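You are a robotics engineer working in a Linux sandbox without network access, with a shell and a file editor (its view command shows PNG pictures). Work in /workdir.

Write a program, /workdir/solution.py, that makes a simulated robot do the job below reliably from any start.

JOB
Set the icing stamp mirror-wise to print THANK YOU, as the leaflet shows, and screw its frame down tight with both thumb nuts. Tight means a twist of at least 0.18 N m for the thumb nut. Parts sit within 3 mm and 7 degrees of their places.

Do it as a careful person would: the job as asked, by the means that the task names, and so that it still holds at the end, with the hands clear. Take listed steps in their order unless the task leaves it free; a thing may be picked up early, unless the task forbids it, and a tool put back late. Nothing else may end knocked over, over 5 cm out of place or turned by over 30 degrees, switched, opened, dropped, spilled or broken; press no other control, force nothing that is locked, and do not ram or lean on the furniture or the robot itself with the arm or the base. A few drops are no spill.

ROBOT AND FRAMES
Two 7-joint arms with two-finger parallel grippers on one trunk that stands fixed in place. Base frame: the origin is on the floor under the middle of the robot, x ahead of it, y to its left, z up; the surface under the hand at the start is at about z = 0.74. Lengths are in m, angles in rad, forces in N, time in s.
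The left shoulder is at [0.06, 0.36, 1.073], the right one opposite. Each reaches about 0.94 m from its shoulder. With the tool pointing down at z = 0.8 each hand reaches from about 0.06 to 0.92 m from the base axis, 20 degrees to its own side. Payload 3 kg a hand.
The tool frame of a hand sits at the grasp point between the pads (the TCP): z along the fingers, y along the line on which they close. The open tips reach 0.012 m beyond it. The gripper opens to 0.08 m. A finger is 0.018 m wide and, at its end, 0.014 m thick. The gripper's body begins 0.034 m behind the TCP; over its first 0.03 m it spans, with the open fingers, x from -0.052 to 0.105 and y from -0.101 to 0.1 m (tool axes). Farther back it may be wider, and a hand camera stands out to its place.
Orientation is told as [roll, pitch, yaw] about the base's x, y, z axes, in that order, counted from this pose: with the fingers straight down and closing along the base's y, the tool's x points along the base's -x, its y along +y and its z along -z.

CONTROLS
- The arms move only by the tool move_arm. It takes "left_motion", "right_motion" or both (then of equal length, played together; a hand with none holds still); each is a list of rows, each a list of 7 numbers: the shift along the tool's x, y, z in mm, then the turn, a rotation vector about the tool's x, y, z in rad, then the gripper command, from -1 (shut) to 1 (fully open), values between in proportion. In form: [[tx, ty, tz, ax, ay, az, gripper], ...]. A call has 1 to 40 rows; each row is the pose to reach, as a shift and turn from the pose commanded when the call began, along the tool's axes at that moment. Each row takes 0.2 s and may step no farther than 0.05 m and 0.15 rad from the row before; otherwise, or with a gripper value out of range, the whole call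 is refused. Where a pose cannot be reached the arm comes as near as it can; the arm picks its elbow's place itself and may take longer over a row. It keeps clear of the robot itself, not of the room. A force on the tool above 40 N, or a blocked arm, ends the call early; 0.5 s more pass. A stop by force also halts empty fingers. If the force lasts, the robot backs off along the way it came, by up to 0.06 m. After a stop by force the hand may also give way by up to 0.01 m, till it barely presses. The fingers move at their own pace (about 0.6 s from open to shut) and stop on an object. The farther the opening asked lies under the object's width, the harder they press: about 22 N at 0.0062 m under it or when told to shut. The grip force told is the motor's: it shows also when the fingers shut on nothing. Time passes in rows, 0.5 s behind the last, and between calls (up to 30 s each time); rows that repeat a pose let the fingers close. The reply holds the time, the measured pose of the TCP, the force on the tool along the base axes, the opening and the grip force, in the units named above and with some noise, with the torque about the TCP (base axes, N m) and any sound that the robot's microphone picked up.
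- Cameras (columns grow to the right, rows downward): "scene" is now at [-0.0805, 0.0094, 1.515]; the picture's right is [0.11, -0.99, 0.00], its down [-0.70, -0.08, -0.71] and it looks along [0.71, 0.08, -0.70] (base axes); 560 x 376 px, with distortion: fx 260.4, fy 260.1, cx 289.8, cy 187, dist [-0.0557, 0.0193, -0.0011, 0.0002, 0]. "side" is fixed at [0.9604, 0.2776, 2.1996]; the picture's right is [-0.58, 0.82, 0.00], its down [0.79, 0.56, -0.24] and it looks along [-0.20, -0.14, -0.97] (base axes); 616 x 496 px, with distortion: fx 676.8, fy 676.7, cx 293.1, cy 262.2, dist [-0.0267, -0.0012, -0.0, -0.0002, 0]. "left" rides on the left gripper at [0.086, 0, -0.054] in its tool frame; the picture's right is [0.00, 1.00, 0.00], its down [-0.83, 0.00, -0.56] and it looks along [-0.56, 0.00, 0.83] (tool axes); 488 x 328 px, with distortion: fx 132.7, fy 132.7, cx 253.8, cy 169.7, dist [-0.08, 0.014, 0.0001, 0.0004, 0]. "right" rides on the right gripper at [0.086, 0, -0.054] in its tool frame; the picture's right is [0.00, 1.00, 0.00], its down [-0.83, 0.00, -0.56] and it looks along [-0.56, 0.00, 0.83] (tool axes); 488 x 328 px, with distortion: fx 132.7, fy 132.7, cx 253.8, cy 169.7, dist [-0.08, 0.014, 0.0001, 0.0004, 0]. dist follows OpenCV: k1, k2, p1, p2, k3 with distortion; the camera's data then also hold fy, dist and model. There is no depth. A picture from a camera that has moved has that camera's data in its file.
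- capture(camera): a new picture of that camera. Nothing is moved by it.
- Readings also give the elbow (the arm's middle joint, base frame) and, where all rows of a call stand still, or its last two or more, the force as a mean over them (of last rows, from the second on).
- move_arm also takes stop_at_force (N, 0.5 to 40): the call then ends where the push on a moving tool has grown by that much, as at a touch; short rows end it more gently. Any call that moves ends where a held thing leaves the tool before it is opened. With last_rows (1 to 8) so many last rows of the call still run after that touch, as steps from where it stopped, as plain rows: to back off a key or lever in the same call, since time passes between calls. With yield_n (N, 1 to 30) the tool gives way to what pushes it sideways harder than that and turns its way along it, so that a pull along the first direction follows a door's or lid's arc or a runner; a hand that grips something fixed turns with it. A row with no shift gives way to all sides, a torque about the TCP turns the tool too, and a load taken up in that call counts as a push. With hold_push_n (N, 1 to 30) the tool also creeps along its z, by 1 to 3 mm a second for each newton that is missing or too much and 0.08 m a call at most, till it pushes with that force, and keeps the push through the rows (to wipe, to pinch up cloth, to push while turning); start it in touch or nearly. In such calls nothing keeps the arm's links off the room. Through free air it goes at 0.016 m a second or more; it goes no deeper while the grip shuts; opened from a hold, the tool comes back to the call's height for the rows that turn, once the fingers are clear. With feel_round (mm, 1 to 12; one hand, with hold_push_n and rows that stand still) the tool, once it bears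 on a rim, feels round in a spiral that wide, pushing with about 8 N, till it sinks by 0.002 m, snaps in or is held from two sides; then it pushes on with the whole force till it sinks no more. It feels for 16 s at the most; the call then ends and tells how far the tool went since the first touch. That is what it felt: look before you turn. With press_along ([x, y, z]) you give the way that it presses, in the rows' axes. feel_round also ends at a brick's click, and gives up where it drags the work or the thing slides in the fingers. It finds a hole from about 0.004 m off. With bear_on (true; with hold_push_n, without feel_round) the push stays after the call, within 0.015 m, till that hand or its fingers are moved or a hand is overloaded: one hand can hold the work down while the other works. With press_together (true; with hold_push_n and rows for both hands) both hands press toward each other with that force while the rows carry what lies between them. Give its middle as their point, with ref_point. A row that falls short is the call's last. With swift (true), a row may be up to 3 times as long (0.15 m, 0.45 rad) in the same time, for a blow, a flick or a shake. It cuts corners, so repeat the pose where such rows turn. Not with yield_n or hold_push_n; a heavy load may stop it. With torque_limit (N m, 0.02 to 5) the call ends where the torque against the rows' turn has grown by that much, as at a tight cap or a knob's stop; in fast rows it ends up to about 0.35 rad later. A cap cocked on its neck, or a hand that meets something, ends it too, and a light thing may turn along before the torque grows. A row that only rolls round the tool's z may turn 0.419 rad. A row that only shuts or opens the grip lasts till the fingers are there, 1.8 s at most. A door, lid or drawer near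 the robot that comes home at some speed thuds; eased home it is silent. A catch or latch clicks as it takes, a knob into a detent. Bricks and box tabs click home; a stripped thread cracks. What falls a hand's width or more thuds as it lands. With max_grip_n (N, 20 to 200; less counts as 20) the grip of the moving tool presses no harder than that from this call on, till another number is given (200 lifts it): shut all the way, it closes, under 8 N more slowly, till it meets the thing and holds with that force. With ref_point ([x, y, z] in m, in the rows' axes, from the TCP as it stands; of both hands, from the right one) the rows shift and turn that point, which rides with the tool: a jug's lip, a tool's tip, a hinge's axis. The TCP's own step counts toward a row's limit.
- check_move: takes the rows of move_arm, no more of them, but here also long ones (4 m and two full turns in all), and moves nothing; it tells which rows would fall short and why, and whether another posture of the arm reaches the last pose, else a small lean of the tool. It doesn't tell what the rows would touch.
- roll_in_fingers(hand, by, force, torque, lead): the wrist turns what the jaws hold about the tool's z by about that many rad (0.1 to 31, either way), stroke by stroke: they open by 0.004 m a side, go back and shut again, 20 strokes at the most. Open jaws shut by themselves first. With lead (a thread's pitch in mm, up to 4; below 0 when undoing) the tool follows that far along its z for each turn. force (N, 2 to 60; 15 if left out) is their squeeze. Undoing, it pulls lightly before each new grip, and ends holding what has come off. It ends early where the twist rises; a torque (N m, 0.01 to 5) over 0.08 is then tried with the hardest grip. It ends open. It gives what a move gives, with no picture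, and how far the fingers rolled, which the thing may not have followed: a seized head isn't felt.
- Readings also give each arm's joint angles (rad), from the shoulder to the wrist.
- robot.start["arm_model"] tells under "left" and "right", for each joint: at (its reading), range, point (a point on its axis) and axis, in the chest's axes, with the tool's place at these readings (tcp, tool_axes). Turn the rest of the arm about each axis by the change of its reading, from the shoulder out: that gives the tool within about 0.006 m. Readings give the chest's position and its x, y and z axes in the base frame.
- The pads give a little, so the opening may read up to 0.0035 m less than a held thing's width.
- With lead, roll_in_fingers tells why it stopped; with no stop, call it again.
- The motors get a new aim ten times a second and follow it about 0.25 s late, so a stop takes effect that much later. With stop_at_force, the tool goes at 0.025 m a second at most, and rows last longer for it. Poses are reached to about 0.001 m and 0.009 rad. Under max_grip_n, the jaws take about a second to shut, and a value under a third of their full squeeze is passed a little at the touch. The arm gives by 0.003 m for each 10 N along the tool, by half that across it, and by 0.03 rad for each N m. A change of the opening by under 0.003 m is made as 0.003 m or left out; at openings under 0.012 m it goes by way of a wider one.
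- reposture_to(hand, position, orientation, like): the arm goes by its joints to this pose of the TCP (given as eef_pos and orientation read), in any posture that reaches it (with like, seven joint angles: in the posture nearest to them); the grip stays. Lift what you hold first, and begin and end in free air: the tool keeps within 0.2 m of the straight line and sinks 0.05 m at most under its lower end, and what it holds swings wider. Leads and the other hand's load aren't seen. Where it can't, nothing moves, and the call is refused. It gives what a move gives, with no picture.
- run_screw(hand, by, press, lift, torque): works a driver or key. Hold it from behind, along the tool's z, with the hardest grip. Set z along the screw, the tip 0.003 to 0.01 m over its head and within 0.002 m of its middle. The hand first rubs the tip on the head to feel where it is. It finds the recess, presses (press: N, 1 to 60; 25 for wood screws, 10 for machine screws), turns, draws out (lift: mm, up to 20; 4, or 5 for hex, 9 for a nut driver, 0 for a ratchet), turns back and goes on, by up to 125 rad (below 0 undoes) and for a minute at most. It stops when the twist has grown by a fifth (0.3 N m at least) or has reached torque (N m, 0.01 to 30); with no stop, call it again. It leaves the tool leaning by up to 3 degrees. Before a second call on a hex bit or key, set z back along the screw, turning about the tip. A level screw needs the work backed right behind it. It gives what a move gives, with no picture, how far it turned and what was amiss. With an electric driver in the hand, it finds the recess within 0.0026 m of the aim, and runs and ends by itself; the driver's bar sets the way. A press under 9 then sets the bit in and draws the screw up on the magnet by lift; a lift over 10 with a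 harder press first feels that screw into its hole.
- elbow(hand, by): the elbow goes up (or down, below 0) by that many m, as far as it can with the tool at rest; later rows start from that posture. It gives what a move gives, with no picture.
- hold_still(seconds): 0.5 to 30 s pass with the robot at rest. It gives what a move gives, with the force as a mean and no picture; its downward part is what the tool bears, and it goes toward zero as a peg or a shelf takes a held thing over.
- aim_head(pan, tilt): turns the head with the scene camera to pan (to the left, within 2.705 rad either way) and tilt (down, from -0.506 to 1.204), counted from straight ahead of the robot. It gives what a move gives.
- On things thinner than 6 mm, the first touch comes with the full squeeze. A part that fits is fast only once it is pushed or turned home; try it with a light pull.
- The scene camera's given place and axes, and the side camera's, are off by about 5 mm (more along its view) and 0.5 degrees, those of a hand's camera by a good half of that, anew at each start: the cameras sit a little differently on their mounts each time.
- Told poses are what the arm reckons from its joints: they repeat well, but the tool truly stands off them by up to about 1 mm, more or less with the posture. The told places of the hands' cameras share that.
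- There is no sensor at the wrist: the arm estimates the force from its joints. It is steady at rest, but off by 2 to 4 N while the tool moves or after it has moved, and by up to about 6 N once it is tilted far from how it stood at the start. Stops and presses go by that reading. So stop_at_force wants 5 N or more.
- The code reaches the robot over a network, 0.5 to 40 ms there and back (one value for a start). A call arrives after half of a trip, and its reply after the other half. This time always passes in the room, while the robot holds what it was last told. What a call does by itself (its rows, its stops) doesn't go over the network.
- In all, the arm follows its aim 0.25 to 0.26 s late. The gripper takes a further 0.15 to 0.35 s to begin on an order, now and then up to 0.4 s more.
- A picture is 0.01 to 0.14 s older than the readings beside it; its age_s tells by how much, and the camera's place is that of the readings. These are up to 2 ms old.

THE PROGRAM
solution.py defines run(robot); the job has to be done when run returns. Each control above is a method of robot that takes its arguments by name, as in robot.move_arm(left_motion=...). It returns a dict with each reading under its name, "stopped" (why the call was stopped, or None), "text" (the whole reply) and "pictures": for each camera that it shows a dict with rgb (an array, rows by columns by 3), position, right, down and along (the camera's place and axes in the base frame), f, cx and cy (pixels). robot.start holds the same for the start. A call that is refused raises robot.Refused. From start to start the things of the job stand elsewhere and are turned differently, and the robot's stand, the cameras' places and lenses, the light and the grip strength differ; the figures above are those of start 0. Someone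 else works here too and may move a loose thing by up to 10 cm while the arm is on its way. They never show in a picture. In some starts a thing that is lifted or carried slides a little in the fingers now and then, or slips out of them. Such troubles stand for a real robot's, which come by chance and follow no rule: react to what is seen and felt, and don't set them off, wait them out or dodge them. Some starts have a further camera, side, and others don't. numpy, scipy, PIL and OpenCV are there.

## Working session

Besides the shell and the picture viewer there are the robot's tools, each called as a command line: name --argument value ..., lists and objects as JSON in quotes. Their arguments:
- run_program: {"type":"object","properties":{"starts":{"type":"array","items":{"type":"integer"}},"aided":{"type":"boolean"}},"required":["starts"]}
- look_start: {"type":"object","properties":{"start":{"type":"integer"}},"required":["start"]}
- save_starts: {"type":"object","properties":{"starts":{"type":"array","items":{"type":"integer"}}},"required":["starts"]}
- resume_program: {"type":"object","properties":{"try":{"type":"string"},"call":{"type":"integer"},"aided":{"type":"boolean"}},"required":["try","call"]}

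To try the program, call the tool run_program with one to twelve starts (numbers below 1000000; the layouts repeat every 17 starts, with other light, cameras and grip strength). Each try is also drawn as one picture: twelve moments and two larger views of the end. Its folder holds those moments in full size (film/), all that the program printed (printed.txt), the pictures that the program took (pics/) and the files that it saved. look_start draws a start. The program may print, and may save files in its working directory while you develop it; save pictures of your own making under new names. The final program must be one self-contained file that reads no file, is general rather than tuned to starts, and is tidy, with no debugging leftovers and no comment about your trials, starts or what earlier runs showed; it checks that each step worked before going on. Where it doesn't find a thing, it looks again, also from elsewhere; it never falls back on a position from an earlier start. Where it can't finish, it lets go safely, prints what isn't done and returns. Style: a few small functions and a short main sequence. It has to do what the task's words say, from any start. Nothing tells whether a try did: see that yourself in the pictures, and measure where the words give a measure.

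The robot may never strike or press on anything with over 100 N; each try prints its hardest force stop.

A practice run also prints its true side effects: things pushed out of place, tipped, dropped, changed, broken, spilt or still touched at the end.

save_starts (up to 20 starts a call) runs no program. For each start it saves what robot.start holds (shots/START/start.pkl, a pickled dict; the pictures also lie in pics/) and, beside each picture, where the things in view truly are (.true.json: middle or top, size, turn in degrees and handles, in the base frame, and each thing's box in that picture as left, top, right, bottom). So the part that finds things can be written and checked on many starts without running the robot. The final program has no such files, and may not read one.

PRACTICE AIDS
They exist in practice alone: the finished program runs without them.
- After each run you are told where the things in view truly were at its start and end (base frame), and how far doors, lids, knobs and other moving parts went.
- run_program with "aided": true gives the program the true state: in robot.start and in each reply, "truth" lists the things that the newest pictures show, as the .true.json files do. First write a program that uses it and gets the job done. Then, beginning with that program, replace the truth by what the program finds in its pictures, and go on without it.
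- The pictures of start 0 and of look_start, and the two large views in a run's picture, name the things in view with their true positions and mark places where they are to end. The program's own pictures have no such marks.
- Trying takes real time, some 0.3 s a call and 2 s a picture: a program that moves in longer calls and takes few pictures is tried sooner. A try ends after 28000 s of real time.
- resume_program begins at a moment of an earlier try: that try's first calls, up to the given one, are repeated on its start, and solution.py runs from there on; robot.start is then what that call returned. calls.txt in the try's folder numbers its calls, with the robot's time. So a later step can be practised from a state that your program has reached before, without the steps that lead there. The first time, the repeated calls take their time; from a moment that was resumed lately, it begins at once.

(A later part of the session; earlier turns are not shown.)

run_program --starts '[43,32,18,21,45,48]' --aided true

```text
start 43: the program ran to its end; ended at 2137 s after 1200 calls; force stops 0; side effects: none; picture: runs/033_start43/film.png
truly, at the start (base frame, m): stamp block middle [0.75, 0.095, 0.771], turned -90.0 degrees; letter t tile middle [0.839, 0.175, 0.764], turned -172.0 degrees; letter h tile middle [0.831, 0.071, 0.764], turned -138.0 degrees; letter a tile middle [0.796, -0.146, 0.764], turned -114.0 degrees; letter n tile middle [0.883, 0.345, 0.751], turned -111.0 degrees; letter k tile middle [0.707, 0.325, 0.764], turned -154.0 degrees; heart tile middle [0.758, -0.057, 0.764], turned 49.0 degrees; letter y tile middle [0.894, -0.129, 0.752], turned 174.0 degrees; letter o tile middle [0.574, 0.305, 0.764], turned -179.0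 degrees; letter u tile middle [0.769, -0.227, 0.752], turned 170.0 degrees; heart tile middle [0.672, 0.255, 0.764], turned 64.0 degrees; stamp frame middle [0.595, 0.096, 0.771], turned -90.0 degrees; thumb nut middle [0.75, 0.25, 0.757], turned 3.0 degrees; thumb nut middle [0.832, -0.01, 0.757], turned 170.0 degrees; frame rest middle [0.595, 0.096, 0.758], turned -90.0 degrees; blue prep board middle [0.69, 0.096, 0.746], turned -90.0 degrees
truly, at the end (base frame, m): stamp block middle [0.758, 0.093, 0.771], turned -91.0 degrees; letter t tile middle [0.779, 0.047, 0.784], turned -90.0 degrees; letter h tile middle [0.78, 0.07, 0.784], turned 89.0 degrees; letter a tile middle [0.78, 0.093, 0.784], turned -91.0 degrees; letter n tile middle [0.78, 0.116, 0.784], turned -91.0 degrees; letter k tile middle [0.78, 0.139, 0.784], turned -91.0 degrees; heart tile middle [0.735, 0.047, 0.784], turned -91.0 degrees; letter y tile middle [0.736, 0.07, 0.784], turned -91.0 degrees; letter o tile middle [0.736, 0.093, 0.784], turned 90.0 degrees; letter u tile middle [0.736, 0.116, 0.784], turned -91.0 degrees; heart tile middle [0.736, 0.139, 0.784], turned -91.0 degrees; stamp frame middle [0.758, 0.094, 0.784], turned -90.0 degrees; thumb nut middle [0.759, 0.187, 0.785], turned -86.0 degrees; thumb nut middle [0.757, -0.001, 0.785], turned 32.0 degrees; door lever middle [0.389, 0.722, 1.021], turned to -0.0 degrees (shut 0.0, open 40.0)
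truly, parts that move: door lever turns from 0 (shut) to 40 (open) degrees: -0 at the start, -0 to -0 on the way, -0 at the end
Done: the stamp is set and screwed down.
grip 40.9 elbow 0.4789 troubles 1

start 32: the program ran to its end; ended at 1512 s after 838 calls; force stops 0; side effects: none; picture: runs/033_start32/film.png
truly, at the start (base frame, m): stamp block middle [0.757, 0.009, 0.771], turned -89.0 degrees; letter t tile middle [0.703, 0.207, 0.764], turned -103.0 degrees; letter h tile middle [0.603, -0.27, 0.764], turned 171.0 degrees; letter a tile middle [0.579, -0.218, 0.764], turned -131.0 degrees; letter n tile middle [0.53, 0.214, 0.764], turned -52.0 degrees; letter k tile middle [0.699, 0.16, 0.764], turned -111.0 degrees; heart tile middle [0.86, -0.016, 0.764], turned -121.0 degrees; letter y tile middle [0.824, -0.279, 0.764], turned 2.0 degrees; letter o tile middle [0.627, 0.211, 0.764], turned -41.0 degrees; letter u tile middle [0.728, -0.326, 0.752], turned -159.0 degrees; heart tile middle [0.571, 0.275, 0.764], turned -162.0 degrees; stamp frame middle [0.602, 0.005, 0.771], turned -89.0 degrees; thumb nut middle [0.684, 0.303, 0.757], turned 170.0 degrees; thumb nut middle [0.66, -0.16, 0.757], turned 177.0 degrees; frame rest middle [0.602, 0.005, 0.758], turned -89.0 degrees; door lever middle [0.389, 0.622, 1.021], turned to -0.0 degrees (shut 0.0, open 40.0)
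truly, at the end (base frame, m): stamp block middle [0.763, -0.004, 0.771], turned -97.0 degrees; letter t tile middle [0.778, -0.052, 0.784], turned -97.0 degrees; letter h tile middle [0.782, -0.029, 0.784], turned 83.0 degrees; letter a tile middle [0.785, -0.007, 0.784], turned -97.0 degrees; letter n tile middle [0.787, 0.016, 0.784], turned -97.0 degrees; letter k tile middle [0.79, 0.039, 0.784], turned -97.0 degrees; heart tile middle [0.735, -0.047, 0.784], turned -97.0 degrees; letter y tile middle [0.738, -0.024, 0.784], turned -97.0 degrees; letter o tile middle [0.741, -0.001, 0.784], turned -97.0 degrees; letter u tile middle [0.744, 0.022, 0.784], turned -97.0 degrees; heart tile middle [0.747, 0.045, 0.784], turned -97.0 degrees; stamp frame middle [0.763, -0.003, 0.784], turned -97.0 degrees; thumb nut middle [0.775, 0.09, 0.785], turned 122.0 degrees; thumb nut middle [0.751, -0.097, 0.785], turned 139.0 degrees; door lever middle [0.389, 0.622, 1.021], turned to -0.0 degrees (shut 0.0, open 40.0)
truly, parts that move: door lever turns from 0 (shut) to 40 (open) degrees: -0 at the start, -0 to -0 on the way, -0 at the end
Done: the stamp is set and screwed down.
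grip 28.8 elbow 0.4332 troubles 0

start 18: the program ran to its end; ended at 1842 s after 1072 calls; force stops 0; side effects: none; picture: runs/033_start18/film.png
truly, at the start (base frame, m): stamp block middle [0.765, -0.055, 0.771], turned -90.0 degrees; letter t tile middle [0.548, 0.191, 0.764], turned -130.0 degrees; letter h tile middle [0.632, -0.27, 0.764], turned 163.0 degrees; letter a tile middle [0.892, -0.301, 0.751], turned -61.0 degrees; letter n tile middle [0.887, 0.124, 0.752], turned -19.0 degrees; letter k tile middle [0.719, 0.098, 0.764], turned 161.0 degrees; heart tile middle [0.527, -0.27, 0.752], turned 8.0 degrees; letter y tile middle [0.565, -0.191, 0.764], turned 3.0 degrees; letter o tile middle [0.635, 0.238, 0.764], turned 38.0 degrees; letter u tile middle [0.731, -0.332, 0.764], turned -162.0 degrees; heart tile middle [0.76, 0.242, 0.764], turned 60.0 degrees; stamp frame middle [0.61, -0.055, 0.771], turned -90.0 degrees; thumb nut middle [0.615, 0.179, 0.757], turned -169.0 degrees; thumb nut middle [0.8, -0.361, 0.754], turned -9.0 degrees; frame rest middle [0.61, -0.055, 0.758], turned -90.0 degrees; blue prep board middle [0.705, -0.055, 0.746], turned -90.0 degrees
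truly, at the end (base frame, m): stamp block middle [0.757, -0.063, 0.771], turned -94.0 degrees; letter t tile middle [0.776, -0.111, 0.784], turned -93.0 degrees; letter h tile middle [0.778, -0.088, 0.784], turned 86.0 degrees; letter a tile middle [0.779, -0.065, 0.784], turned -94.0 degrees; letter n tile middle [0.781, -0.042, 0.784], turned 86.0 degrees; letter k tile middle [0.782, -0.019, 0.784], turned -94.0 degrees; heart tile middle [0.732, -0.108, 0.784], turned -93.0 degrees; letter y tile middle [0.734, -0.085, 0.784], turned -94.0 degrees; letter o tile middle [0.735, -0.062, 0.784], turned -94.0 degrees; letter u tile middle [0.737, -0.039, 0.784], turned -94.0 degrees; heart tile middle [0.738, -0.016, 0.784], turned -94.0 degrees; stamp frame middle [0.757, -0.062, 0.784], turned -93.0 degrees; thumb nut middle [0.763, 0.031, 0.785], turned 164.0 degrees; thumb nut middle [0.751, -0.157, 0.785], turned 125.0 degrees; door lever middle [0.389, 0.572, 1.021], turned to -0.0 degrees (shut 0.0, open 40.0)
truly, parts that move: door lever turns from 0 (shut) to 40 (open) degrees: -0 at the start, -0 to -0 on the way, -0 at the end
Done: the stamp is set and screwed down.
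grip 33.7 elbow 0.4302 troubles 5

start 21: the program ran to its end; ended at 1907 s after 1047 calls; force stops 0; side effects: none; picture: runs/033_start21/film.png
truly, at the start (base frame, m): stamp block middle [0.763, -0.003, 0.771], turned -89.0 degrees; letter t tile middle [0.643, 0.292, 0.764], turned -136.0 degrees; letter h tile middle [0.641, -0.246, 0.764], turned -46.0 degrees; letter a tile middle [0.874, -0.323, 0.75], turned 130.0 degrees; letter n tile middle [0.744, 0.212, 0.764], turned -136.0 degrees; letter k tile middle [0.837, 0.178, 0.764], turned 46.0 degrees; heart tile middle [0.672, -0.316, 0.758], turned -31.0 degrees; letter y tile middle [0.788, -0.213, 0.764], turned 5.0 degrees; letter o tile middle [0.554, 0.308, 0.757], turned -179.0 degrees; letter u tile middle [0.695, -0.244, 0.764], turned 71.0 degrees; heart tile middle [0.886, -0.052, 0.756], turned -66.0 degrees; stamp frame middle [0.608, -0.005, 0.771], turned -89.0 degrees; thumb nut middle [0.838, 0.265, 0.757], turned -64.0 degrees; thumb nut middle [0.605, -0.302, 0.757], turned -11.0 degrees; frame rest middle [0.608, -0.005, 0.758], turned -89.0 degrees; blue prep board middle [0.703, -0.004, 0.746], turned -89.0 degrees
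truly, at the end (base frame, m): stamp block middle [0.753, -0.007, 0.771], turned -93.0 degrees; letter t tile middle [0.773, -0.054, 0.784], turned -92.0 degrees; letter h tile middle [0.774, -0.031, 0.784], turned 87.0 degrees; letter a tile middle [0.775, -0.008, 0.784], turned -93.0 degrees; letter n tile middle [0.776, 0.015, 0.784], turned 87.0 degrees; letter k tile middle [0.777, 0.038, 0.784], turned -93.0 degrees; heart tile middle [0.729, -0.052, 0.784], turned -92.0 degrees; letter y tile middle [0.73, -0.029, 0.784], turned -93.0 degrees; letter o tile middle [0.731, -0.006, 0.784], turned -93.0 degrees; letter u tile middle [0.732, 0.017, 0.784], turned -93.0 degrees; heart tile middle [0.733, 0.04, 0.784], turned -92.0 degrees; stamp frame middle [0.753, -0.006, 0.784], turned -92.0 degrees; thumb nut middle [0.757, 0.087, 0.785], turned -106.0 degrees; thumb nut middle [0.749, -0.101, 0.785], turned -150.0 degrees; door lever middle [0.389, 0.622, 1.021], turned to -0.0 degrees (shut 0.0, open 40.0)
truly, parts that move: door lever turns from 0 (shut) to 40 (open) degrees: -0 at the start, -0 to -0 on the way, -0 at the end
Done: the stamp is set and screwed down.
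grip 42.9 elbow 0.4281 troubles 1

start 45: the program ran to its end; ended at 1939 s after 1102 calls; force stops 0; side effects: none; picture: runs/033_start45/film.png
truly, at the start (base frame, m): stamp block middle [0.77, 0.09, 0.771], turned -91.0 degrees; letter t tile middle [0.521, 0.373, 0.751], turned -120.0 degrees; letter h tile middle [0.663, -0.202, 0.764], turned -2.0 degrees; letter a tile middle [0.851, -0.032, 0.764], turned -19.0 degrees; letter n tile middle [0.777, 0.295, 0.764], turned 174.0 degrees; letter k tile middle [0.859, 0.038, 0.764], turned -122.0 degrees; heart tile middle [0.64, -0.054, 0.764], turned -38.0 degrees; letter y tile middle [0.519, 0.149, 0.75], turned -10.0 degrees; letter o tile middle [0.838, 0.401, 0.758], turned -39.0 degrees; letter u tile middle [0.697, -0.2, 0.764], turned -2.0 degrees; heart tile middle [0.552, 0.293, 0.764], turned -30.0 degrees; stamp frame middle [0.615, 0.093, 0.771], turned -91.0 degrees; thumb nut middle [0.666, 0.236, 0.757], turned -88.0 degrees; thumb nut middle [0.535, -0.072, 0.753], turned -58.0 degrees; frame rest middle [0.615, 0.093, 0.758], turned -91.0 degrees; blue prep board middle [0.71, 0.091, 0.746], turned -91.0 degrees
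truly, at the end (base frame, m): stamp block middle [0.779, 0.087, 0.771], turned -95.0 degrees; letter t tile middle [0.797, 0.039, 0.784], turned -95.0 degrees; letter h tile middle [0.8, 0.062, 0.784], turned 85.0 degrees; letter a tile middle [0.801, 0.085, 0.784], turned -95.0 degrees; letter n tile middle [0.804, 0.108, 0.784], turned -95.0 degrees; letter k tile middle [0.805, 0.131, 0.784], turned -95.0 degrees; heart tile middle [0.762, 0.135, 0.784], turned -95.0 degrees; letter y tile middle [0.756, 0.066, 0.784], turned -95.0 degrees; letter o tile middle [0.758, 0.089, 0.784], turned 85.0 degrees; letter u tile middle [0.76, 0.112, 0.784], turned -95.0 degrees; heart tile middle [0.754, 0.043, 0.784], turned -95.0 degrees; stamp frame middle [0.78, 0.088, 0.784], turned -95.0 degrees; thumb nut middle [0.788, 0.181, 0.785], turned -152.0 degrees; thumb nut middle [0.771, -0.006, 0.785], turned 29.0 degrees; door lever middle [0.389, 0.722, 1.021], turned to -0.0 degrees (shut 0.0, open 40.0)
truly, parts that move: door lever turns from 0 (shut) to 40 (open) degrees: -0 at the start, -0 to -0 on the way, -0 at the end
Done: the stamp is set and screwed down.
grip 24.9 elbow 0.4451 troubles 0

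start 48: the program ran to its end; ended at 1124 s after 758 calls; force stops 0; side effects: none; picture: runs/033_start48/film.png
truly, at the start (base frame, m): stamp block middle [0.779, 0.104, 0.771], turned -91.0 degrees; letter t tile middle [0.838, 0.395, 0.764], turned 72.0 degrees; letter h tile middle [0.873, 0.178, 0.764], turned -74.0 degrees; letter a tile middle [0.802, -0.127, 0.764], turned 114.0 degrees; letter n tile middle [0.623, 0.311, 0.764], turned -174.0 degrees; letter k tile middle [0.863, 0.232, 0.764], turned 26.0 degrees; heart tile middle [0.852, -0.09, 0.764], turned 94.0 degrees; letter y tile middle [0.751, -0.088, 0.764], turned 177.0 degrees; letter o tile middle [0.786, 0.273, 0.764], turned 40.0 degrees; letter u tile middle [0.695, -0.206, 0.758], turned 28.0 degrees; heart tile middle [0.573, 0.368, 0.764], turned 21.0 degrees; stamp frame middle [0.624, 0.108, 0.771], turned -91.0 degrees; thumb nut middle [0.552, 0.256, 0.753], turned -57.0 degrees; thumb nut middle [0.683, -0.083, 0.757], turned -71.0 degrees; frame rest middle [0.624, 0.108, 0.758], turned -91.0 degrees; blue prep board middle [0.719, 0.106, 0.746], turned -91.0 degrees
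truly, at the end (base frame, m): stamp block middle [0.774, 0.097, 0.771], turned -92.0 degrees; letter t tile middle [0.795, 0.05, 0.784], turned -91.0 degrees; letter h tile middle [0.795, 0.073, 0.784], turned -92.0 degrees; letter a tile middle [0.796, 0.096, 0.784], turned -92.0 degrees; letter n tile middle [0.797, 0.119, 0.784], turned 88.0 degrees; letter k tile middle [0.797, 0.142, 0.784], turned -92.0 degrees; heart tile middle [0.753, 0.143, 0.784], turned -91.0 degrees; letter y tile middle [0.751, 0.074, 0.784], turned -92.0 degrees; letter o tile middle [0.753, 0.097, 0.784], turned -92.0 degrees; letter u tile middle [0.753, 0.12, 0.784], turned -92.0 degrees; heart tile middle [0.751, 0.052, 0.784], turned -92.0 degrees; stamp frame middle [0.774, 0.096, 0.784], turned -91.0 degrees; thumb nut middle [0.551, 0.256, 0.753], turned -57.0 degrees; thumb nut middle [0.683, -0.083, 0.757], turned -71.0 degrees; door lever middle [0.389, 0.722, 1.021], turned to -0.0 degrees (shut 0.0, open 40.0)
truly, parts that move: door lever turns from 0 (shut) to 40 (open) degrees: -0 at the start, -0 to -0 on the way, -0 at the end
Stopped, because a part of the stamp is not where it was seen. Not done: laying the frame, screwing on the left nut, screwing on the right nut, tightening the left nut, tightening the right nut.
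grip 28.6 elbow 0.4578 troubles 13
```

```bash
cd /workdir; grep -n "STATE frame" runs/033_start48/log.txt | head -2; sed -n '/STATE frame/,$p' runs/033_start48/log.txt | cut -c1-220 | head -90
```

```text
179:[620 933s] STATE frame
198:[649 957s] STATE frame
[620 933s] STATE frame
[622 934s]   locate BLOCK 1 0.56 moved [-0.24 -0.04  0.  ] -0.03
[624 936s]   locate FRAME 1 0.91 moved [1.45 1.35 0.  ] -0.18
[624 936s]  take left (574.3 109.7 780.0 yaw -91.7 lean 0) open 14 cost 0.0
[629 942s]  held [ 0.12 50.5  12.7 ] width 0.0028 28.0
[632 945s]   in hand stamp frame [ 0.31 50.49  8.7 ] yaw -92.0 tilt 0 w 0.0028
[632 945s]   locate FRAME 1 0.65 moved [-0.04 -1.26  1.46] 1.03
[637 950s]     move_arm ["stopped in row 1 (left hand): the force on the tool changed by as much as was asked; the commanded pose now lies on the row's line, as far along as the tool got"]
[637 950s]   go False (720.9 101.0 786.9 yaw -93.0 lean -1) err [0.43 0.04 9.67] F [2.9, 1.0, -1.0]
[638 950s]   in hand letter o tile [-1.45 28.74 14.9 ] yaw -92.0 tilt 0 w 0.0028
[638 950s]   locate FRAME 1 0.40 moved [ 2.13  1.31 -2.56] 1.70
[638 950s]  frame False (-1.6 2.6 7.3 yaw 1.9 tilt 10.4) TRUE stamp frame d=[-2.5 -0.6  5.2] yaw -93.0 tilt 5
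[640 951s]   in hand stamp frame [-0.06 50.3   7.99] yaw -93.0 tilt 5 w 0.0028
[640 951s]   locate FRAME 1 0.45 moved [ 0.47  0.57 -0.42] -1.11
[646 955s]   in hand letter o tile [ 0.96 28.72  9.51] yaw -92.0 tilt 0 w 0.0028
[646 955s]   locate FRAME 1 0.48 moved [-1.06  1.96  1.86] -0.81
[646 955s]  frame True (-0.7 -0.9 3.7 yaw -0.7 tilt 1.8) TRUE stamp frame d=[ 1.  -1.7  2.8] yaw -92.0 tilt 1
[649 957s]   locate FRAME 1 0.39 moved [ 6.79  1.66 -5.36] 0.76
[649 957s]  frame False (-2.5 5.8 -1.6 yaw 0.1 tilt 2.0) TRUE stamp frame d=[-4.8 -3.4  6.1] yaw -92.0 tilt 0
[649 957s] STATE frame
[651 958s] TROUBLE in locate a part of the stamp is not where it was seen
[651 958s] let_go left False
[651 958s] let_go right False
[660 970s]   locate BOARD 2 0.84 moved [0.32 0.69 0.  ] 0.95
[660 970s]  spot_frame (760.9 90.2 777.8 yaw -89.4 tilt 10.1) 0.74 stamp frame [0.773, 0.096, 0.784] yaw -92.0 tilt 0;
[660 970s] TROUBLE in locate a part of the stamp is not where it was seen
[660 970s] STATE frame
[667 982s]   locate FRAME 1 0.33 moved [-0.65  4.82 -1.09] -2.75
[667 982s]  take left (708.1 96.9 775.6 yaw -92.3 lean 1) open 14 cost 0.0
[669 986s]     move_arm ["stopped in row 2 (left hand): the force on the tool changed by as much as was asked; the commanded pose now lies on the row's line, as far along as the tool got"]
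[669 986s]   go False (708.1 96.9 775.6 yaw -92.3 lean 1) err [-0.14 -0.34 24.16] F [1.5, 1.5, 1.2]
[669 986s] TROUBLE in take the fingers met something on their way down
[669 986s] let_go left False
[670 987s] let_go right False
[678 998s]   locate BOARD 2 0.93 moved [-2.44 -0.37  0.  ] 0.75
[678 998s]  spot_frame (759.0 97.1 782.4 yaw -91.9 tilt 1.3) 0.60 stamp frame [0.774, 0.096, 0.784] yaw -91.0 tilt 0;
[678 998s] TROUBLE in locate a part of the stamp is not where it was seen
[678 998s] STATE frame
[684 1011s] TROUBLE in locate a part of the stamp is not where it was seen
[684 1011s] let_go left False
[684 1011s] let_go right False
[693 1022s]   locate BOARD 2 0.91 moved [-0.7  -0.05  0.  ] 1.01
[693 1022s]  spot_frame (761.0 88.3 778.8 yaw -88.8 tilt 6.9) 0.60 stamp frame [0.774, 0.096, 0.784] yaw -91.0 tilt 0;
[693 1022s] TROUBLE in locate a part of the stamp is not where it was seen
[693 1022s] STATE frame
[700 1035s]   locate FRAME 1 0.38 moved [ 0.81  3.14 -8.06] 1.46
[700 1035s]  take left (710.6 90.0 761.0 yaw -88.6 lean 6) open 14 cost 0.0
[702 1039s]     move_arm ["stopped in row 2 (left hand): the force on the tool changed by as much as was asked; the commanded pose now lies on the row's line, as far along as the tool got"]
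[702 1039s]   go False (710.6 90.0 761.0 yaw -88.6 lean 6) err [ 1.02  1.26 38.7 ] F [2.8, 1.1, 1.3]
[702 1039s] TROUBLE in take the fingers met something on their way down
[702 1039s] let_go left False
[703 1040s] let_go right False
[709 1048s]     ELBOW move_arm [0.0231, 0.452, 1.3839] [0.0211, -0.405, 1.3941] [0.4998, 0.3991, 1.1507] [0.4994, -0.3998, 1.1498]
[712 1052s]   locate BOARD 2 0.84 moved [0.32 0.54 0.  ] 0.94
[712 1052s]  spot_frame (760.4 90.2 779.5 yaw -89.5 tilt 8.8) 0.71 stamp frame [0.774, 0.096, 0.784] yaw -91.0 tilt 0;
[712 1052s] TROUBLE in locate a part of the stamp is not where it was seen
[712 1052s] STATE frame
[715 1059s]     ELBOW elbow [0.022, 0.4279, 1.3899] [0.0199, -0.4029, 1.394] [0.4998, 0.3988, 1.1506] [0.4991, -0.3999, 1.1497]
[719 1064s]   locate FRAME 1 0.33 moved [ 2.42  3.06 -6.4 ] -0.19
[719 1064s]  take left (710.7 93.1 770.4 yaw -90.2 lean 4) open 14 cost 0.0
[722 1068s]     move_arm ["stopped in row 2 (left hand): the force on the tool changed by as much as was asked; the commanded pose now lies on the row's line, as far along as the tool got"]
[722 1068s]   go False (710.7 93.1 770.4 yaw -90.2 lean 4) err [-0.1  -0.14 30.52] F [0.1, 1.2, 2.2]
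[722 1068s] TROUBLE in take the fingers met something on their way down
[722 1068s] let_go left False
[723 1069s] let_go right False
[730 1078s]     ELBOW move_arm [0.0251, 0.4578, 1.3829] [0.0199, -0.4021, 1.394] [0.5006, 0.3993, 1.151] [0.499, -0.3997, 1.1496]
[734 1082s]   locate BOARD 2 0.93 moved [-2.18 -0.54  0.  ] 0.80
[734 1082s]  spot_frame (758.6 96.6 782.4 yaw -91.9 tilt 1.0) 0.61 stamp frame [0.774, 0.096, 0.784] yaw -91.0 tilt 0;
[734 1082s] TROUBLE in locate a part of the stamp is not where it was seen
[734 1082s] STATE frame
[740 1093s]   locate FRAME 1 0.32 moved [-0.01  1.03 -3.31] -1.73
[740 1093s]  take left (706.6 100.8 776.1 yaw -93.2 lean -3) open 14 cost 0.0
[742 1098s]     move_arm ["stopped in row 2 (left hand): the force on the tool changed by as much as was asked; the commanded pose now lies on the row's line, as far along as the tool got"]
[742 1098s]   go False (706.6 100.8 776.1 yaw -93.2 lean -3) err [-0.01 -0.21 22.05] F [-0.1, 1.7, 3.2]
[742 1098s] TROUBLE in take the fingers met something on their way down
[742 1098s] let_go left False
[743 1098s] let_go right False
[750 1109s]   locate BOARD 2 0.92 moved [-0.68  0.16  0.  ] 1.02
[750 1109s]  spot_frame (761.0 88.0 778.8 yaw -88.7 tilt 6.0) 0.59 stamp frame [0.774, 0.096, 0.784] yaw -91.0 tilt 0;
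[750 1109s] TROUBLE in locate a part of the stamp is not where it was seen
[750 1109s] STATE frame
[756 1120s] TROUBLE in locate a part of the stamp is not where it was seen
[756 1120s] let_go left False
[758 1124s] let_go right False
[758 1124s] END real 1216 cpu 199 pictures 128 rss 566 elbows 0.4578 -0.4262 125 j5 0.541 j6 0.288
```

```bash
cd /workdir && grep -n "TROUBLE\|UNTANGLE\|SLID\|END" runs/033_start{43,32,18,21,45}/log.txt | cut -c1-220; cat rv.py
```

```text
runs/033_start43/log.txt:309:[1032 1761s] TROUBLE in rise the left hand was stopped as it rose: stopped in row 1 (left hand): the arm was blocked (hand on something outside); the commanded pose is now the measured one
runs/033_start43/log.txt:532:[1200 2137s] END real 2572 cpu 215 pictures 182 rss 485 elbows 0.4789 -0.413 199 j5 0.951 j6 0.333
runs/033_start32/log.txt:308:[838 1512s] END real 2256 cpu 163 pictures 138 rss 523 elbows 0.4332 -0.426 126 j5 0.473 j6 0.314
runs/033_start18/log.txt:58:[269 417s] TROUBLE in travel the right hand did not get to its place: stopped in row 1 (right hand): the held thing left the tool; the commanded pose is now the measured one
runs/033_start18/log.txt:152:[613 926s] TROUBLE in travel the right hand did not get to its place: stopped in row 4 (right hand): the held thing left the tool; the commanded pose is now the measured one
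runs/033_start18/log.txt:221:[762 1132s] TROUBLE in rise the left hand was stopped as it rose: stopped in row 2 (left hand): the held thing left the tool; the commanded pose is now the measured one
runs/033_start18/log.txt:226:[768 1140s] TROUBLE in travel the left hand did not get to its place: stopped in row 5 (left hand): the arm was blocked (forearm on something outside); the commanded pose is now the measured 
runs/033_start18/log.txt:270:[802 1188s] TROUBLE in travel the left hand did not get to its place: stopped in row 6 (left hand): the arm was blocked; the commanded pose is now the measured one
runs/033_start18/log.txt:620:[1072 1842s] END real 2329 cpu 214 pictures 172 rss 592 elbows 0.4302 -0.423 161 j5 0.717 j6 0.29
runs/033_start21/log.txt:244:[846 1460s] TROUBLE in travel the right hand did not get to its place: stopped in row 9 (right hand): the held thing left the tool; the commanded pose is now the measured one
runs/033_start21/log.txt:350:[1047 1907s] END real 2442 cpu 170 pictures 166 rss 496 elbows 0.4281 -0.427 155 j5 0.892 j6 0.305
runs/033_start45/log.txt:352:[1102 1938s] END real 2322 cpu 200 pictures 168 rss 505 elbows 0.4451 -0.438 181 j5 1.093 j6 0.291
import glob,pickle,time,sys
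for f in sorted(glob.glob('/workdir/src/[a-z]_*.py')): exec(compile(open(f).read(),f,'exec'))
from tools import save,grid,up
np.set_printoptions(suppress=True,linewidth=200,precision=2)
def load_views(run):
    out=[]
    for d in pickle.load(open(sorted(glob.glob(f'/workdir/runs/{run}*/views.pkl'))[0],'rb')):
        v=View.__new__(View);v.__dict__.update(d);v.rgb=np.float32(cv2.imdecode(d['rgb'],1));v.blinds=[Box(*b) for b in d['blinds']];out.append(v)
    return out
def draw(v,shape,T,p=None,r=36,k=4):
    im=up(v.rgb,k).clip(0,255).astype(np.uint8).copy()
    for e in shape.parts if shape else ():
        px,n,l,s=outline(v,e,T);l=l*~hidden(v.pose[:3,3],carry(T,e.points),v.blinds)
        for q,nn,ss in zip(px[l>0],n[l>0],s[l>0]):
            a=(q+0.5+0.5j)*k-0.5-0.5j;b=a+nn*k*ss
            cv2.line(im,(int(a.real*16),int(a.imag*16)),(int(b.real*16),int(b.imag*16)),(0,255,0),1,cv2.LINE_AA,4)
            cv2.circle(im,(int(a.real*16),int(a.imag*16)),16,(255,0,0),-1,cv2.LINE_AA,4)
    if r is None: return im
    u=v.project(np.array(T[:3,3] if p is None else p));x,y=int(np.clip(u.real,0,488)),int(np.clip(u.imag,0,328))
    return np.pad(im,((r*k,r*k),(r*k,r*k),(0,0)))[y*k:(y+2*r)*k,x*k:(x+2*r)*k].copy()
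```

```bash
cd /workdir && sed -n 210,290p runs/033_start18/log.txt | cut -c1-240; echo; sed -n 296,325p runs/033_start43/log.txt | cut -c1-260
```

```text
[737 1093s]   locate FRAME 1 0.53 moved [ 1.52 -1.   -2.28] 0.03
[737 1093s]  frame True (1.2 1.5 -1.0 yaw 0.2 tilt 1.4) TRUE stamp frame d=[0.4 2.8 5.5] yaw -90.0 tilt 0
[737 1093s] STATE screw_onleft
[743 1104s]   locate STAMP 1 0.81 moved [ 1.35 -0.65  0.  ] -0.01
[743 1104s]    true (750.5 -57.3 776.6 yaw -90.6 tilt 0.0) [(-91.0, [0.751, -0.056, 0.771]), (-169.0, [0.615, 0.179, 0.757]), (-9.0, [0.8, -0.361, 0.754])]
[743 1104s]  gap left inf thumb nut [0.615, 0.179, 0.757] yaw -169.0 tilt 0; thumb nut [0.8, -0.361, 0.754] yaw -9.0 tilt 53;
[743 1104s] STATE bring nut
[753 1117s] examine left nut -> nut 0.92 (615.3 178.7 757.5 yaw 1.7 tilt 0.0) TRUE thumb nut d=[-0.3  0.3 -0.5] yaw -169.0 tilt 0
[753 1117s]  take left (615.3 178.7 766.5 yaw 1.7 lean 0) open 46 cost 3.5
[761 1131s]  held [-0.18  0.    9.2 ] width 0.0256 33.3
[762 1132s]     move_arm ['stopped in row 2 (left hand): the held thing left the tool; the commanded pose is now the measured one']
[762 1132s] TROUBLE in rise the left hand was stopped as it rose: stopped in row 2 (left hand): the held thing left the tool; the commanded pose is now the measured one
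[762 1132s] let_go left False
[762 1132s] let_go right False
[768 1140s]     ELBOW move_arm [0.034, 0.4259, 1.392] [0.021, -0.373, 1.3971] [0.5059, 0.3634, 1.133] [0.4989, -0.3997, 1.1487]
[768 1140s]     move_arm ['the left forearm leant on something, up to 22 N', 'stops so far: 1', 'stopped in row 5 (left hand): the arm was blocked (forearm on something outside); the commanded pose is now the measured one']
[768 1140s] TROUBLE in travel the left hand did not get to its place: stopped in row 5 (left hand): the arm was blocked (forearm on something outside); the commanded pose is now the measured one
[768 1140s] STATE bring nut
[769 1141s]     elbow ['stops so far: 1']
[770 1144s]     move_arm ['stops so far: 1']
[772 1147s]     move_arm ['stops so far: 1']
[773 1149s]     move_arm ['stops so far: 1']
[775 1150s]     elbow ['stops so far: 1']
[776 1153s]     move_arm ['stops so far: 1']
[777 1153s] examine left nut -> nut 0.89 (618.9 162.2 757.5 yaw 1.9 tilt 0.0) TRUE thumb nut d=[ 0.1  0.8 -0.5] yaw -155.0 tilt 0
[777 1153s]  take left (618.9 162.2 766.5 yaw 1.9 lean 0) open 46 cost 3.5
[778 1156s]     elbow ['stops so far: 1']
[779 1159s]     move_arm ['stops so far: 1']
[780 1161s]     move_arm ['stops so far: 1']
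[781 1164s]     move_arm ['stops so far: 1']
[782 1167s]     move_arm ['stops so far: 1']
[783 1168s]     move_arm ['stops so far: 1']
[784 1170s]     move_arm ['stops so far: 1']
[784 1170s]  held [-0.13  0.    8.9 ] width 0.026 33.1
[785 1171s]     move_arm ['stops so far: 1']
[786 1171s]     elbow ['stops so far: 1']
[787 1174s]     move_arm ['stops so far: 1']
[788 1174s]   in hand thumb nut [ 0.04 -0.2   8.8 ] yaw -158.0 tilt 0 w 0.026
[788 1174s]   locate STAMP 1 0.83 moved [ 0.21 -0.07  0.  ] -0.01
[788 1174s]    true (750.7 -57.4 776.6 yaw -90.6 tilt 0.0) [(-91.0, [0.751, -0.056, 0.771]), (-158.0, [0.752, 0.036, 0.826]), (-9.0, [0.8, -0.361, 0.754])]
[789 1175s]     move_arm ['stops so far: 1']
[789 1175s]   go True (751.6 36.6 808.3 yaw -0.6 lean 0) err [-0.6  -0.11 -0.4 ] F [-0.5, -0.9, -1.6]
[790 1176s]     move_arm ['stops so far: 1']
[791 1177s]     move_arm ['stops so far: 1']
[792 1177s]     move_arm ['stops so far: 1']
[793 1178s]     move_arm ['stops so far: 1']
[794 1179s]     move_arm ['stops so far: 1']
[794 1179s]   go True (751.6 36.6 799.8 yaw -0.6 lean 0) err [-0.2   0.69 -0.2 ] F [-0.4, 2.7, -0.4]
[795 1180s]     move_arm ['stops so far: 1']
[796 1181s]     move_arm ['stops so far: 1']
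[797 1181s]   locate STAMP 1 0.82 moved [-0.11 -0.2   0.  ] 0.11
[797 1181s]    true (750.6 -57.6 776.6 yaw -90.5 tilt 0.0) [(-90.0, [0.751, -0.057, 0.771]), (-158.0, [0.751, 0.037, 0.791]), (-9.0, [0.8, -0.361, 0.754])]
[797 1181s]    looks nut 1.00
[797 1181s]  check True (-94.4 -0.6 14.8 yaw 92.0 tilt 0.0) TRUE thumb nut d=[ 0.1  0.1 -0.4] yaw -158.0 tilt 0
[798 1182s]     elbow ['stops so far: 1']
[799 1184s]     move_arm ['stops so far: 1']
[800 1185s]     elbow ['stops so far: 1']
[801 1186s]     move_arm ['stops so far: 1']
[802 1188s]     ELBOW move_arm [0.024, 0.43, 1.3899] [0.021, -0.373, 1.3971] [0.5035, 0.396, 1.1464] [0.4988, -0.3998, 1.1487]
[802 1188s]     move_arm ['the left forearm leant on something, up to 30 N', 'stops so far: 2', 'stopped in row 6 (left hand): the arm was blocked; the commanded pose is now the measured one']
[802 1188s] TROUBLE in travel the left hand did not get to its place: stopped in row 6 (left hand): the arm was blocked; the commanded pose is now the measured one
[802 1188s] let_go right False
[802 1188s] let_go left False
[803 1191s]     move_arm ['the left forearm leant on something, up to 11 N', 'stops so far: 2']
[805 1193s]     move_arm ['the left forearm leant on something, up to 12 N', 'stops so far: 2']
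[806 1194s]     move_arm ['the left forearm leant on something, up to 9 N', 'stops so far: 2']
[807 1195s]     move_arm ['stops so far: 2']
[808 1196s]     move_arm ['stops so far: 2']
[809 1197s]     elbow ['stops so far: 2']
[810 1200s]     move_arm ['stops so far: 2']
[811 1200s]   locate BOARD 2 0.89 moved [ 1.85 -1.72  0.  ] -0.15
[811 1200s]   locate STAMP 2 0.53 moved [18.41 -3.43  0.  ] -0.36
[811 1200s]    true (750.4 -59.4 776.6 yaw -90.4 tilt 0.0) [(-90.0, [0.751, -0.057, 0.771]), (-158.0, [0.751, 0.037, 0.791]), (-9.0, [0.8, -0.361, 0.754])]
[811 1200s] overview (705.9 -57.7 752.0 yaw -90.2 tilt 0.0) (750.4 -59.4 776.6 yaw -90.4 tilt 0.0) (750.4 -59.4 779.5 yaw -90.4 tilt 0.0)
[811 1200s] STATE screw_onleft
[812 1203s]     move_arm ['stops so far: 2']
[813 1203s]   locate STAMP 1 0.80 moved [0.37 1.36 0.  ] -0.15
[813 1203s]    true (750.8 -58.1 776.6 yaw -90.5 tilt 0.0) [(-90.0, [0.751, -0.057, 0.771]), (-158.0, [0.751, 0.037, 0.791]), (-9.0, [0.8, -0.361, 0.754])]
[813 1203s]  gap left 4.722320960644288 thumb nut [0.751, 0.037, 0.791] yaw -158.0 tilt 0; thumb nut [0.8, -0.361, 0.754] yaw -9.0 tilt 53;
[814 1204s]     move_arm ['stops so far: 2']
[815 1206s]     move_arm ['stops so far: 2']

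[1007 1703s]   locate STAMP 1 0.81 moved [0.03 0.1  0.  ] 0.12
[1007 1703s]    true (752.8 95.2 776.6 yaw -89.1 tilt 0.0) [(-89.0, [0.752, 0.095, 0.771]), (-74.0, [0.749, 0.189, 0.785]), (64.0, [0.754, 0.001, 0.791])]
[1007 1703s]    looks nut 1.00
[1007 1703s]  check True (95.3 -0.5 14.8 yaw 91.1 tilt 0.0) TRUE thumb nut d=[ 0.2  1.2 -0.4] yaw 64.0 tilt 0
[1018 1718s]   locate STAMP 1 0.47 moved [-1.64 -0.72  0.  ] 0.27
[1018 1718s]    true (751.2 94.4 776.6 yaw -88.8 tilt 0.0) [(-89.0, [0.752, 0.095, 0.771]), (-74.0, [0.749, 0.189, 0.785]), (64.0, [0.754, 0.001, 0.791])]
[1024 1728s]   locate STAMP 1 0.80 moved [1.92 0.16 0.  ] -0.31
[1024 1728s]    true (753.1 94.6 776.6 yaw -89.1 tilt 0.0) [(-89.0, [0.752, 0.095, 0.771]), (-74.0, [0.75, 0.189, 0.785]), (64.0, [0.754, 0.001, 0.791])]
[1028 1732s]   locate STAMP 1 0.72 moved [0.4  0.79 0.  ] -0.09
[1028 1732s]    true (753.5 95.4 776.6 yaw -89.2 tilt 0.0) [(-89.0, [0.752, 0.095, 0.771]), (-74.0, [0.751, 0.189, 0.785]), (64.0, [0.754, 0.001, 0.791])]
[1031 1761s]     roll_in_fingers ['the right forearm leant on something, up to 21 N', 'stops so far: 1', 'stopped: the arm was blocked (forearm on the other arm); the commanded pose is now the measured one', 'fingers rolled: 5.934', 'strokes: 3']
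[1031 1761s]  roll True (755.9 0.5 797.7 yaw 19.2 lean -1) 0.0413 [-0.28, -0.13, -0.07] [[0.7176, 0.1899, 0.7901], [0.8, 0.3, 9.9], [0.003, 0.0, -1.55]]
[1032 1761s]     move_arm ['stops so far: 2', 'stopped in row 1 (left hand): the arm was blocked (hand on something outside); the commanded pose is now the measured one']
[1032 1761s] TROUBLE in rise the left hand was stopped as it rose: stopped in row 1 (left hand): the arm was blocked (hand on something outside); the commanded pose is now the measured one
[1032 1761s] let_go right False
[1033 1762s]     move_arm ['stops so far: 2']
[1033 1762s] let_go left False
[1034 1763s]     move_arm ['stops so far: 2']
[1035 1764s]     elbow ['stops so far: 2']
[1036 1766s]     move_arm ['stops so far: 2']
[1037 1768s]     move_arm ['stops so far: 2']
[1038 1771s]     move_arm ['stops so far: 2']
[1040 1772s]     move_arm ['stops so far: 2']
[1041 1774s]     move_arm ['stops so far: 2']
[1042 1775s]     elbow ['stops so far: 2']
[1043 1778s]     move_arm ['stops so far: 2']
[1044 1778s]   locate BOARD 2 0.91 moved [-0.47 -1.75  0.  ] -0.12
[1044 1778s]   locate STAMP 2 0.53 moved [18.37 -5.29  0.  ] 1.03
[1044 1778s]    true (754.4 94.7 776.6 yaw -89.0 tilt 0.0) [(-89.0, [0.753, 0.095, 0.771]), (-74.0, [0.751, 0.189, 0.785]), (84.0, [0.755, 0.001, 0.79])]
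[1044 1778s] overview (691.5 94.2 752.0 yaw -90.1 tilt 0.0) (754.4 94.7 776.6 yaw -89.0 tilt 0.0) (754.4 94.7 779.5 yaw -89.0 tilt 0.0)
```

View /workdir/runs/033_start18/film.png

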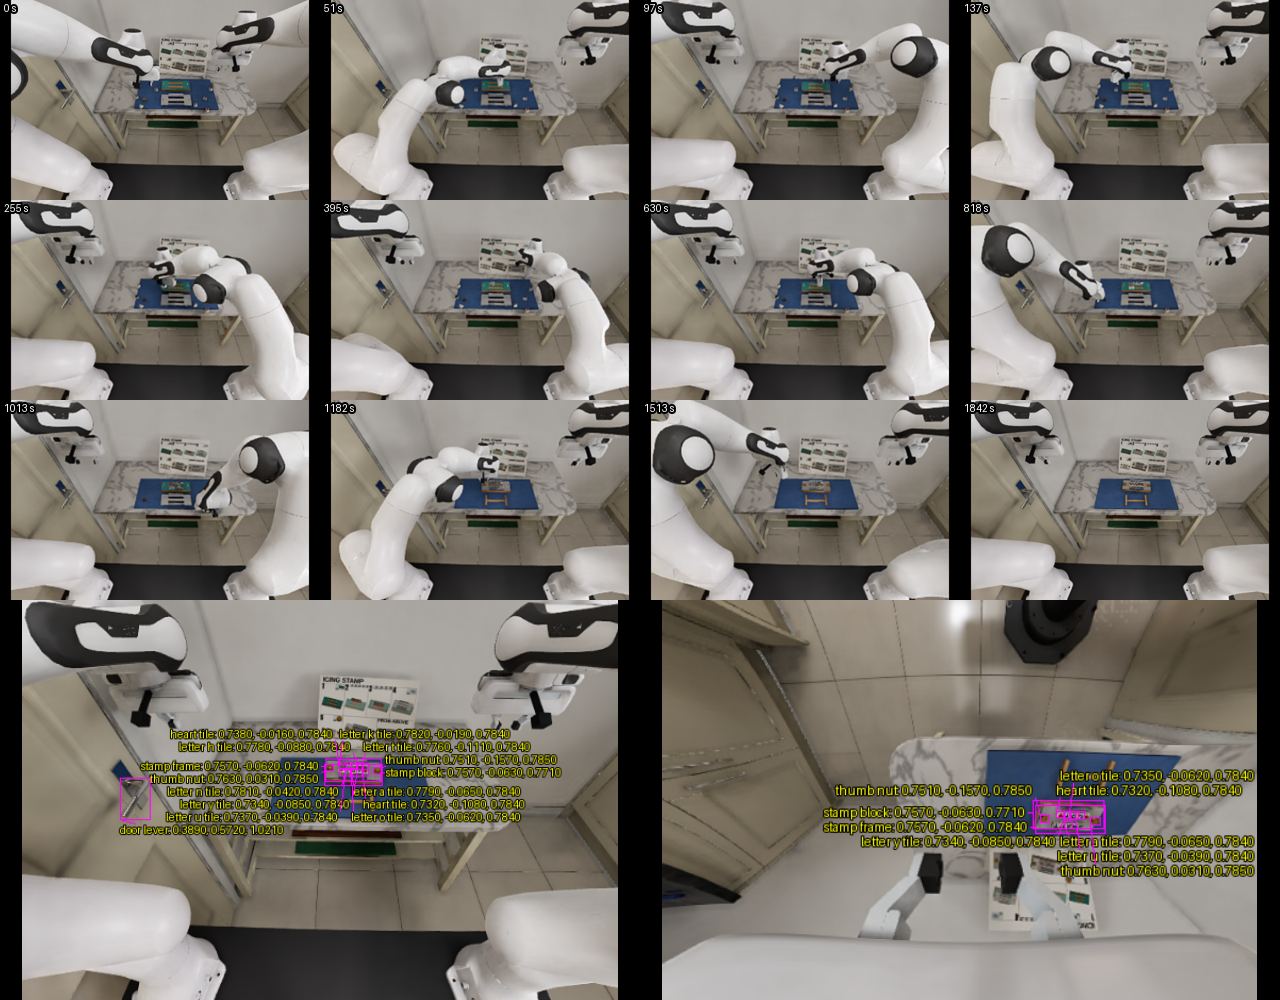

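```bash
cd /workdir && grep -n "leant\|blocked" runs/0{27,28,29,30,31,32,33}*/log.txt | cut -c1-230 | head -40; sed -n 1020,1034p runs/033_start43/calls.txt | cut -c1-200; ls runs/033_start43/film
```

```text
runs/029_start2/log.txt:227:[642 1122s]     roll_in_fingers ['the right forearm leant on something, up to 13 N', 'fingers rolled: 16.581', 'strokes: 7']
runs/029_start2/log.txt:231:[646 1194s]     roll_in_fingers ['the right forearm leant on something, up to 15 N', 'fingers rolled: 16.232', 'strokes: 7']
runs/033_start18/log.txt:225:[768 1140s]     move_arm ['the left forearm leant on something, up to 22 N', 'stops so far: 1', 'stopped in row 5 (left hand): the arm was blocked (forearm on something outside); the commanded pose is 
runs/033_start18/log.txt:226:[768 1140s] TROUBLE in travel the left hand did not get to its place: stopped in row 5 (left hand): the arm was blocked (forearm on something outside); the commanded pose is now the measured one
runs/033_start18/log.txt:269:[802 1188s]     move_arm ['the left forearm leant on something, up to 30 N', 'stops so far: 2', 'stopped in row 6 (left hand): the arm was blocked; the commanded pose is now the measured one']
runs/033_start18/log.txt:270:[802 1188s] TROUBLE in travel the left hand did not get to its place: stopped in row 6 (left hand): the arm was blocked; the commanded pose is now the measured one
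runs/033_start18/log.txt:273:[803 1191s]     move_arm ['the left forearm leant on something, up to 11 N', 'stops so far: 2']
runs/033_start18/log.txt:274:[805 1193s]     move_arm ['the left forearm leant on something, up to 12 N', 'stops so far: 2']
runs/033_start18/log.txt:275:[806 1194s]     move_arm ['the left forearm leant on something, up to 9 N', 'stops so far: 2']
runs/033_start43/log.txt:306:[1031 1761s]     roll_in_fingers ['the right forearm leant on something, up to 21 N', 'stops so far: 1', 'stopped: the arm was blocked (forearm on the other arm); the commanded pose is now the measured
runs/033_start43/log.txt:308:[1032 1761s]     move_arm ['stops so far: 2', 'stopped in row 1 (left hand): the arm was blocked (hand on something outside); the commanded pose is now the measured one']
runs/033_start43/log.txt:309:[1032 1761s] TROUBLE in rise the left hand was stopped as it rose: stopped in row 1 (left hand): the arm was blocked (hand on something outside); the commanded pose is now the measured one
runs/033_start45/log.txt:272:[961 1650s]     roll_in_fingers ['the left forearm leant on something, up to 11 N', 'fingers rolled: 15.359', 'strokes: 6']
runs/033_start45/log.txt:276:[968 1720s]     roll_in_fingers ['the left forearm leant on something, up to 16 N', 'fingers rolled: 15.359', 'strokes: 6']
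1020 1722.1 s move_arm
1021 1722.9 s elbow
1022 1725.4 s move_arm
1023 1728.2 s move_arm
1024 1728.3 s capture
1025 1730.8 s move_arm
1026 1731.5 s move_arm
1027 1732.3 s elbow
1028 1732.4 s capture
1029 1733.2 s move_arm
1030 1733.9 s move_arm
1031 1760.7 s roll_in_fingers
1032 1761.3 s move_arm
1033 1762.2 s move_arm
1034 1763.2 s move_arm
00_0s.png
01_49s.png
02_107s.png
03_197s.png
04_303s.png
05_465s.png
06_709s.png
07_876s.png
08_1081s.png
09_1330s.png
10_1785s.png
11_2137s.png
```

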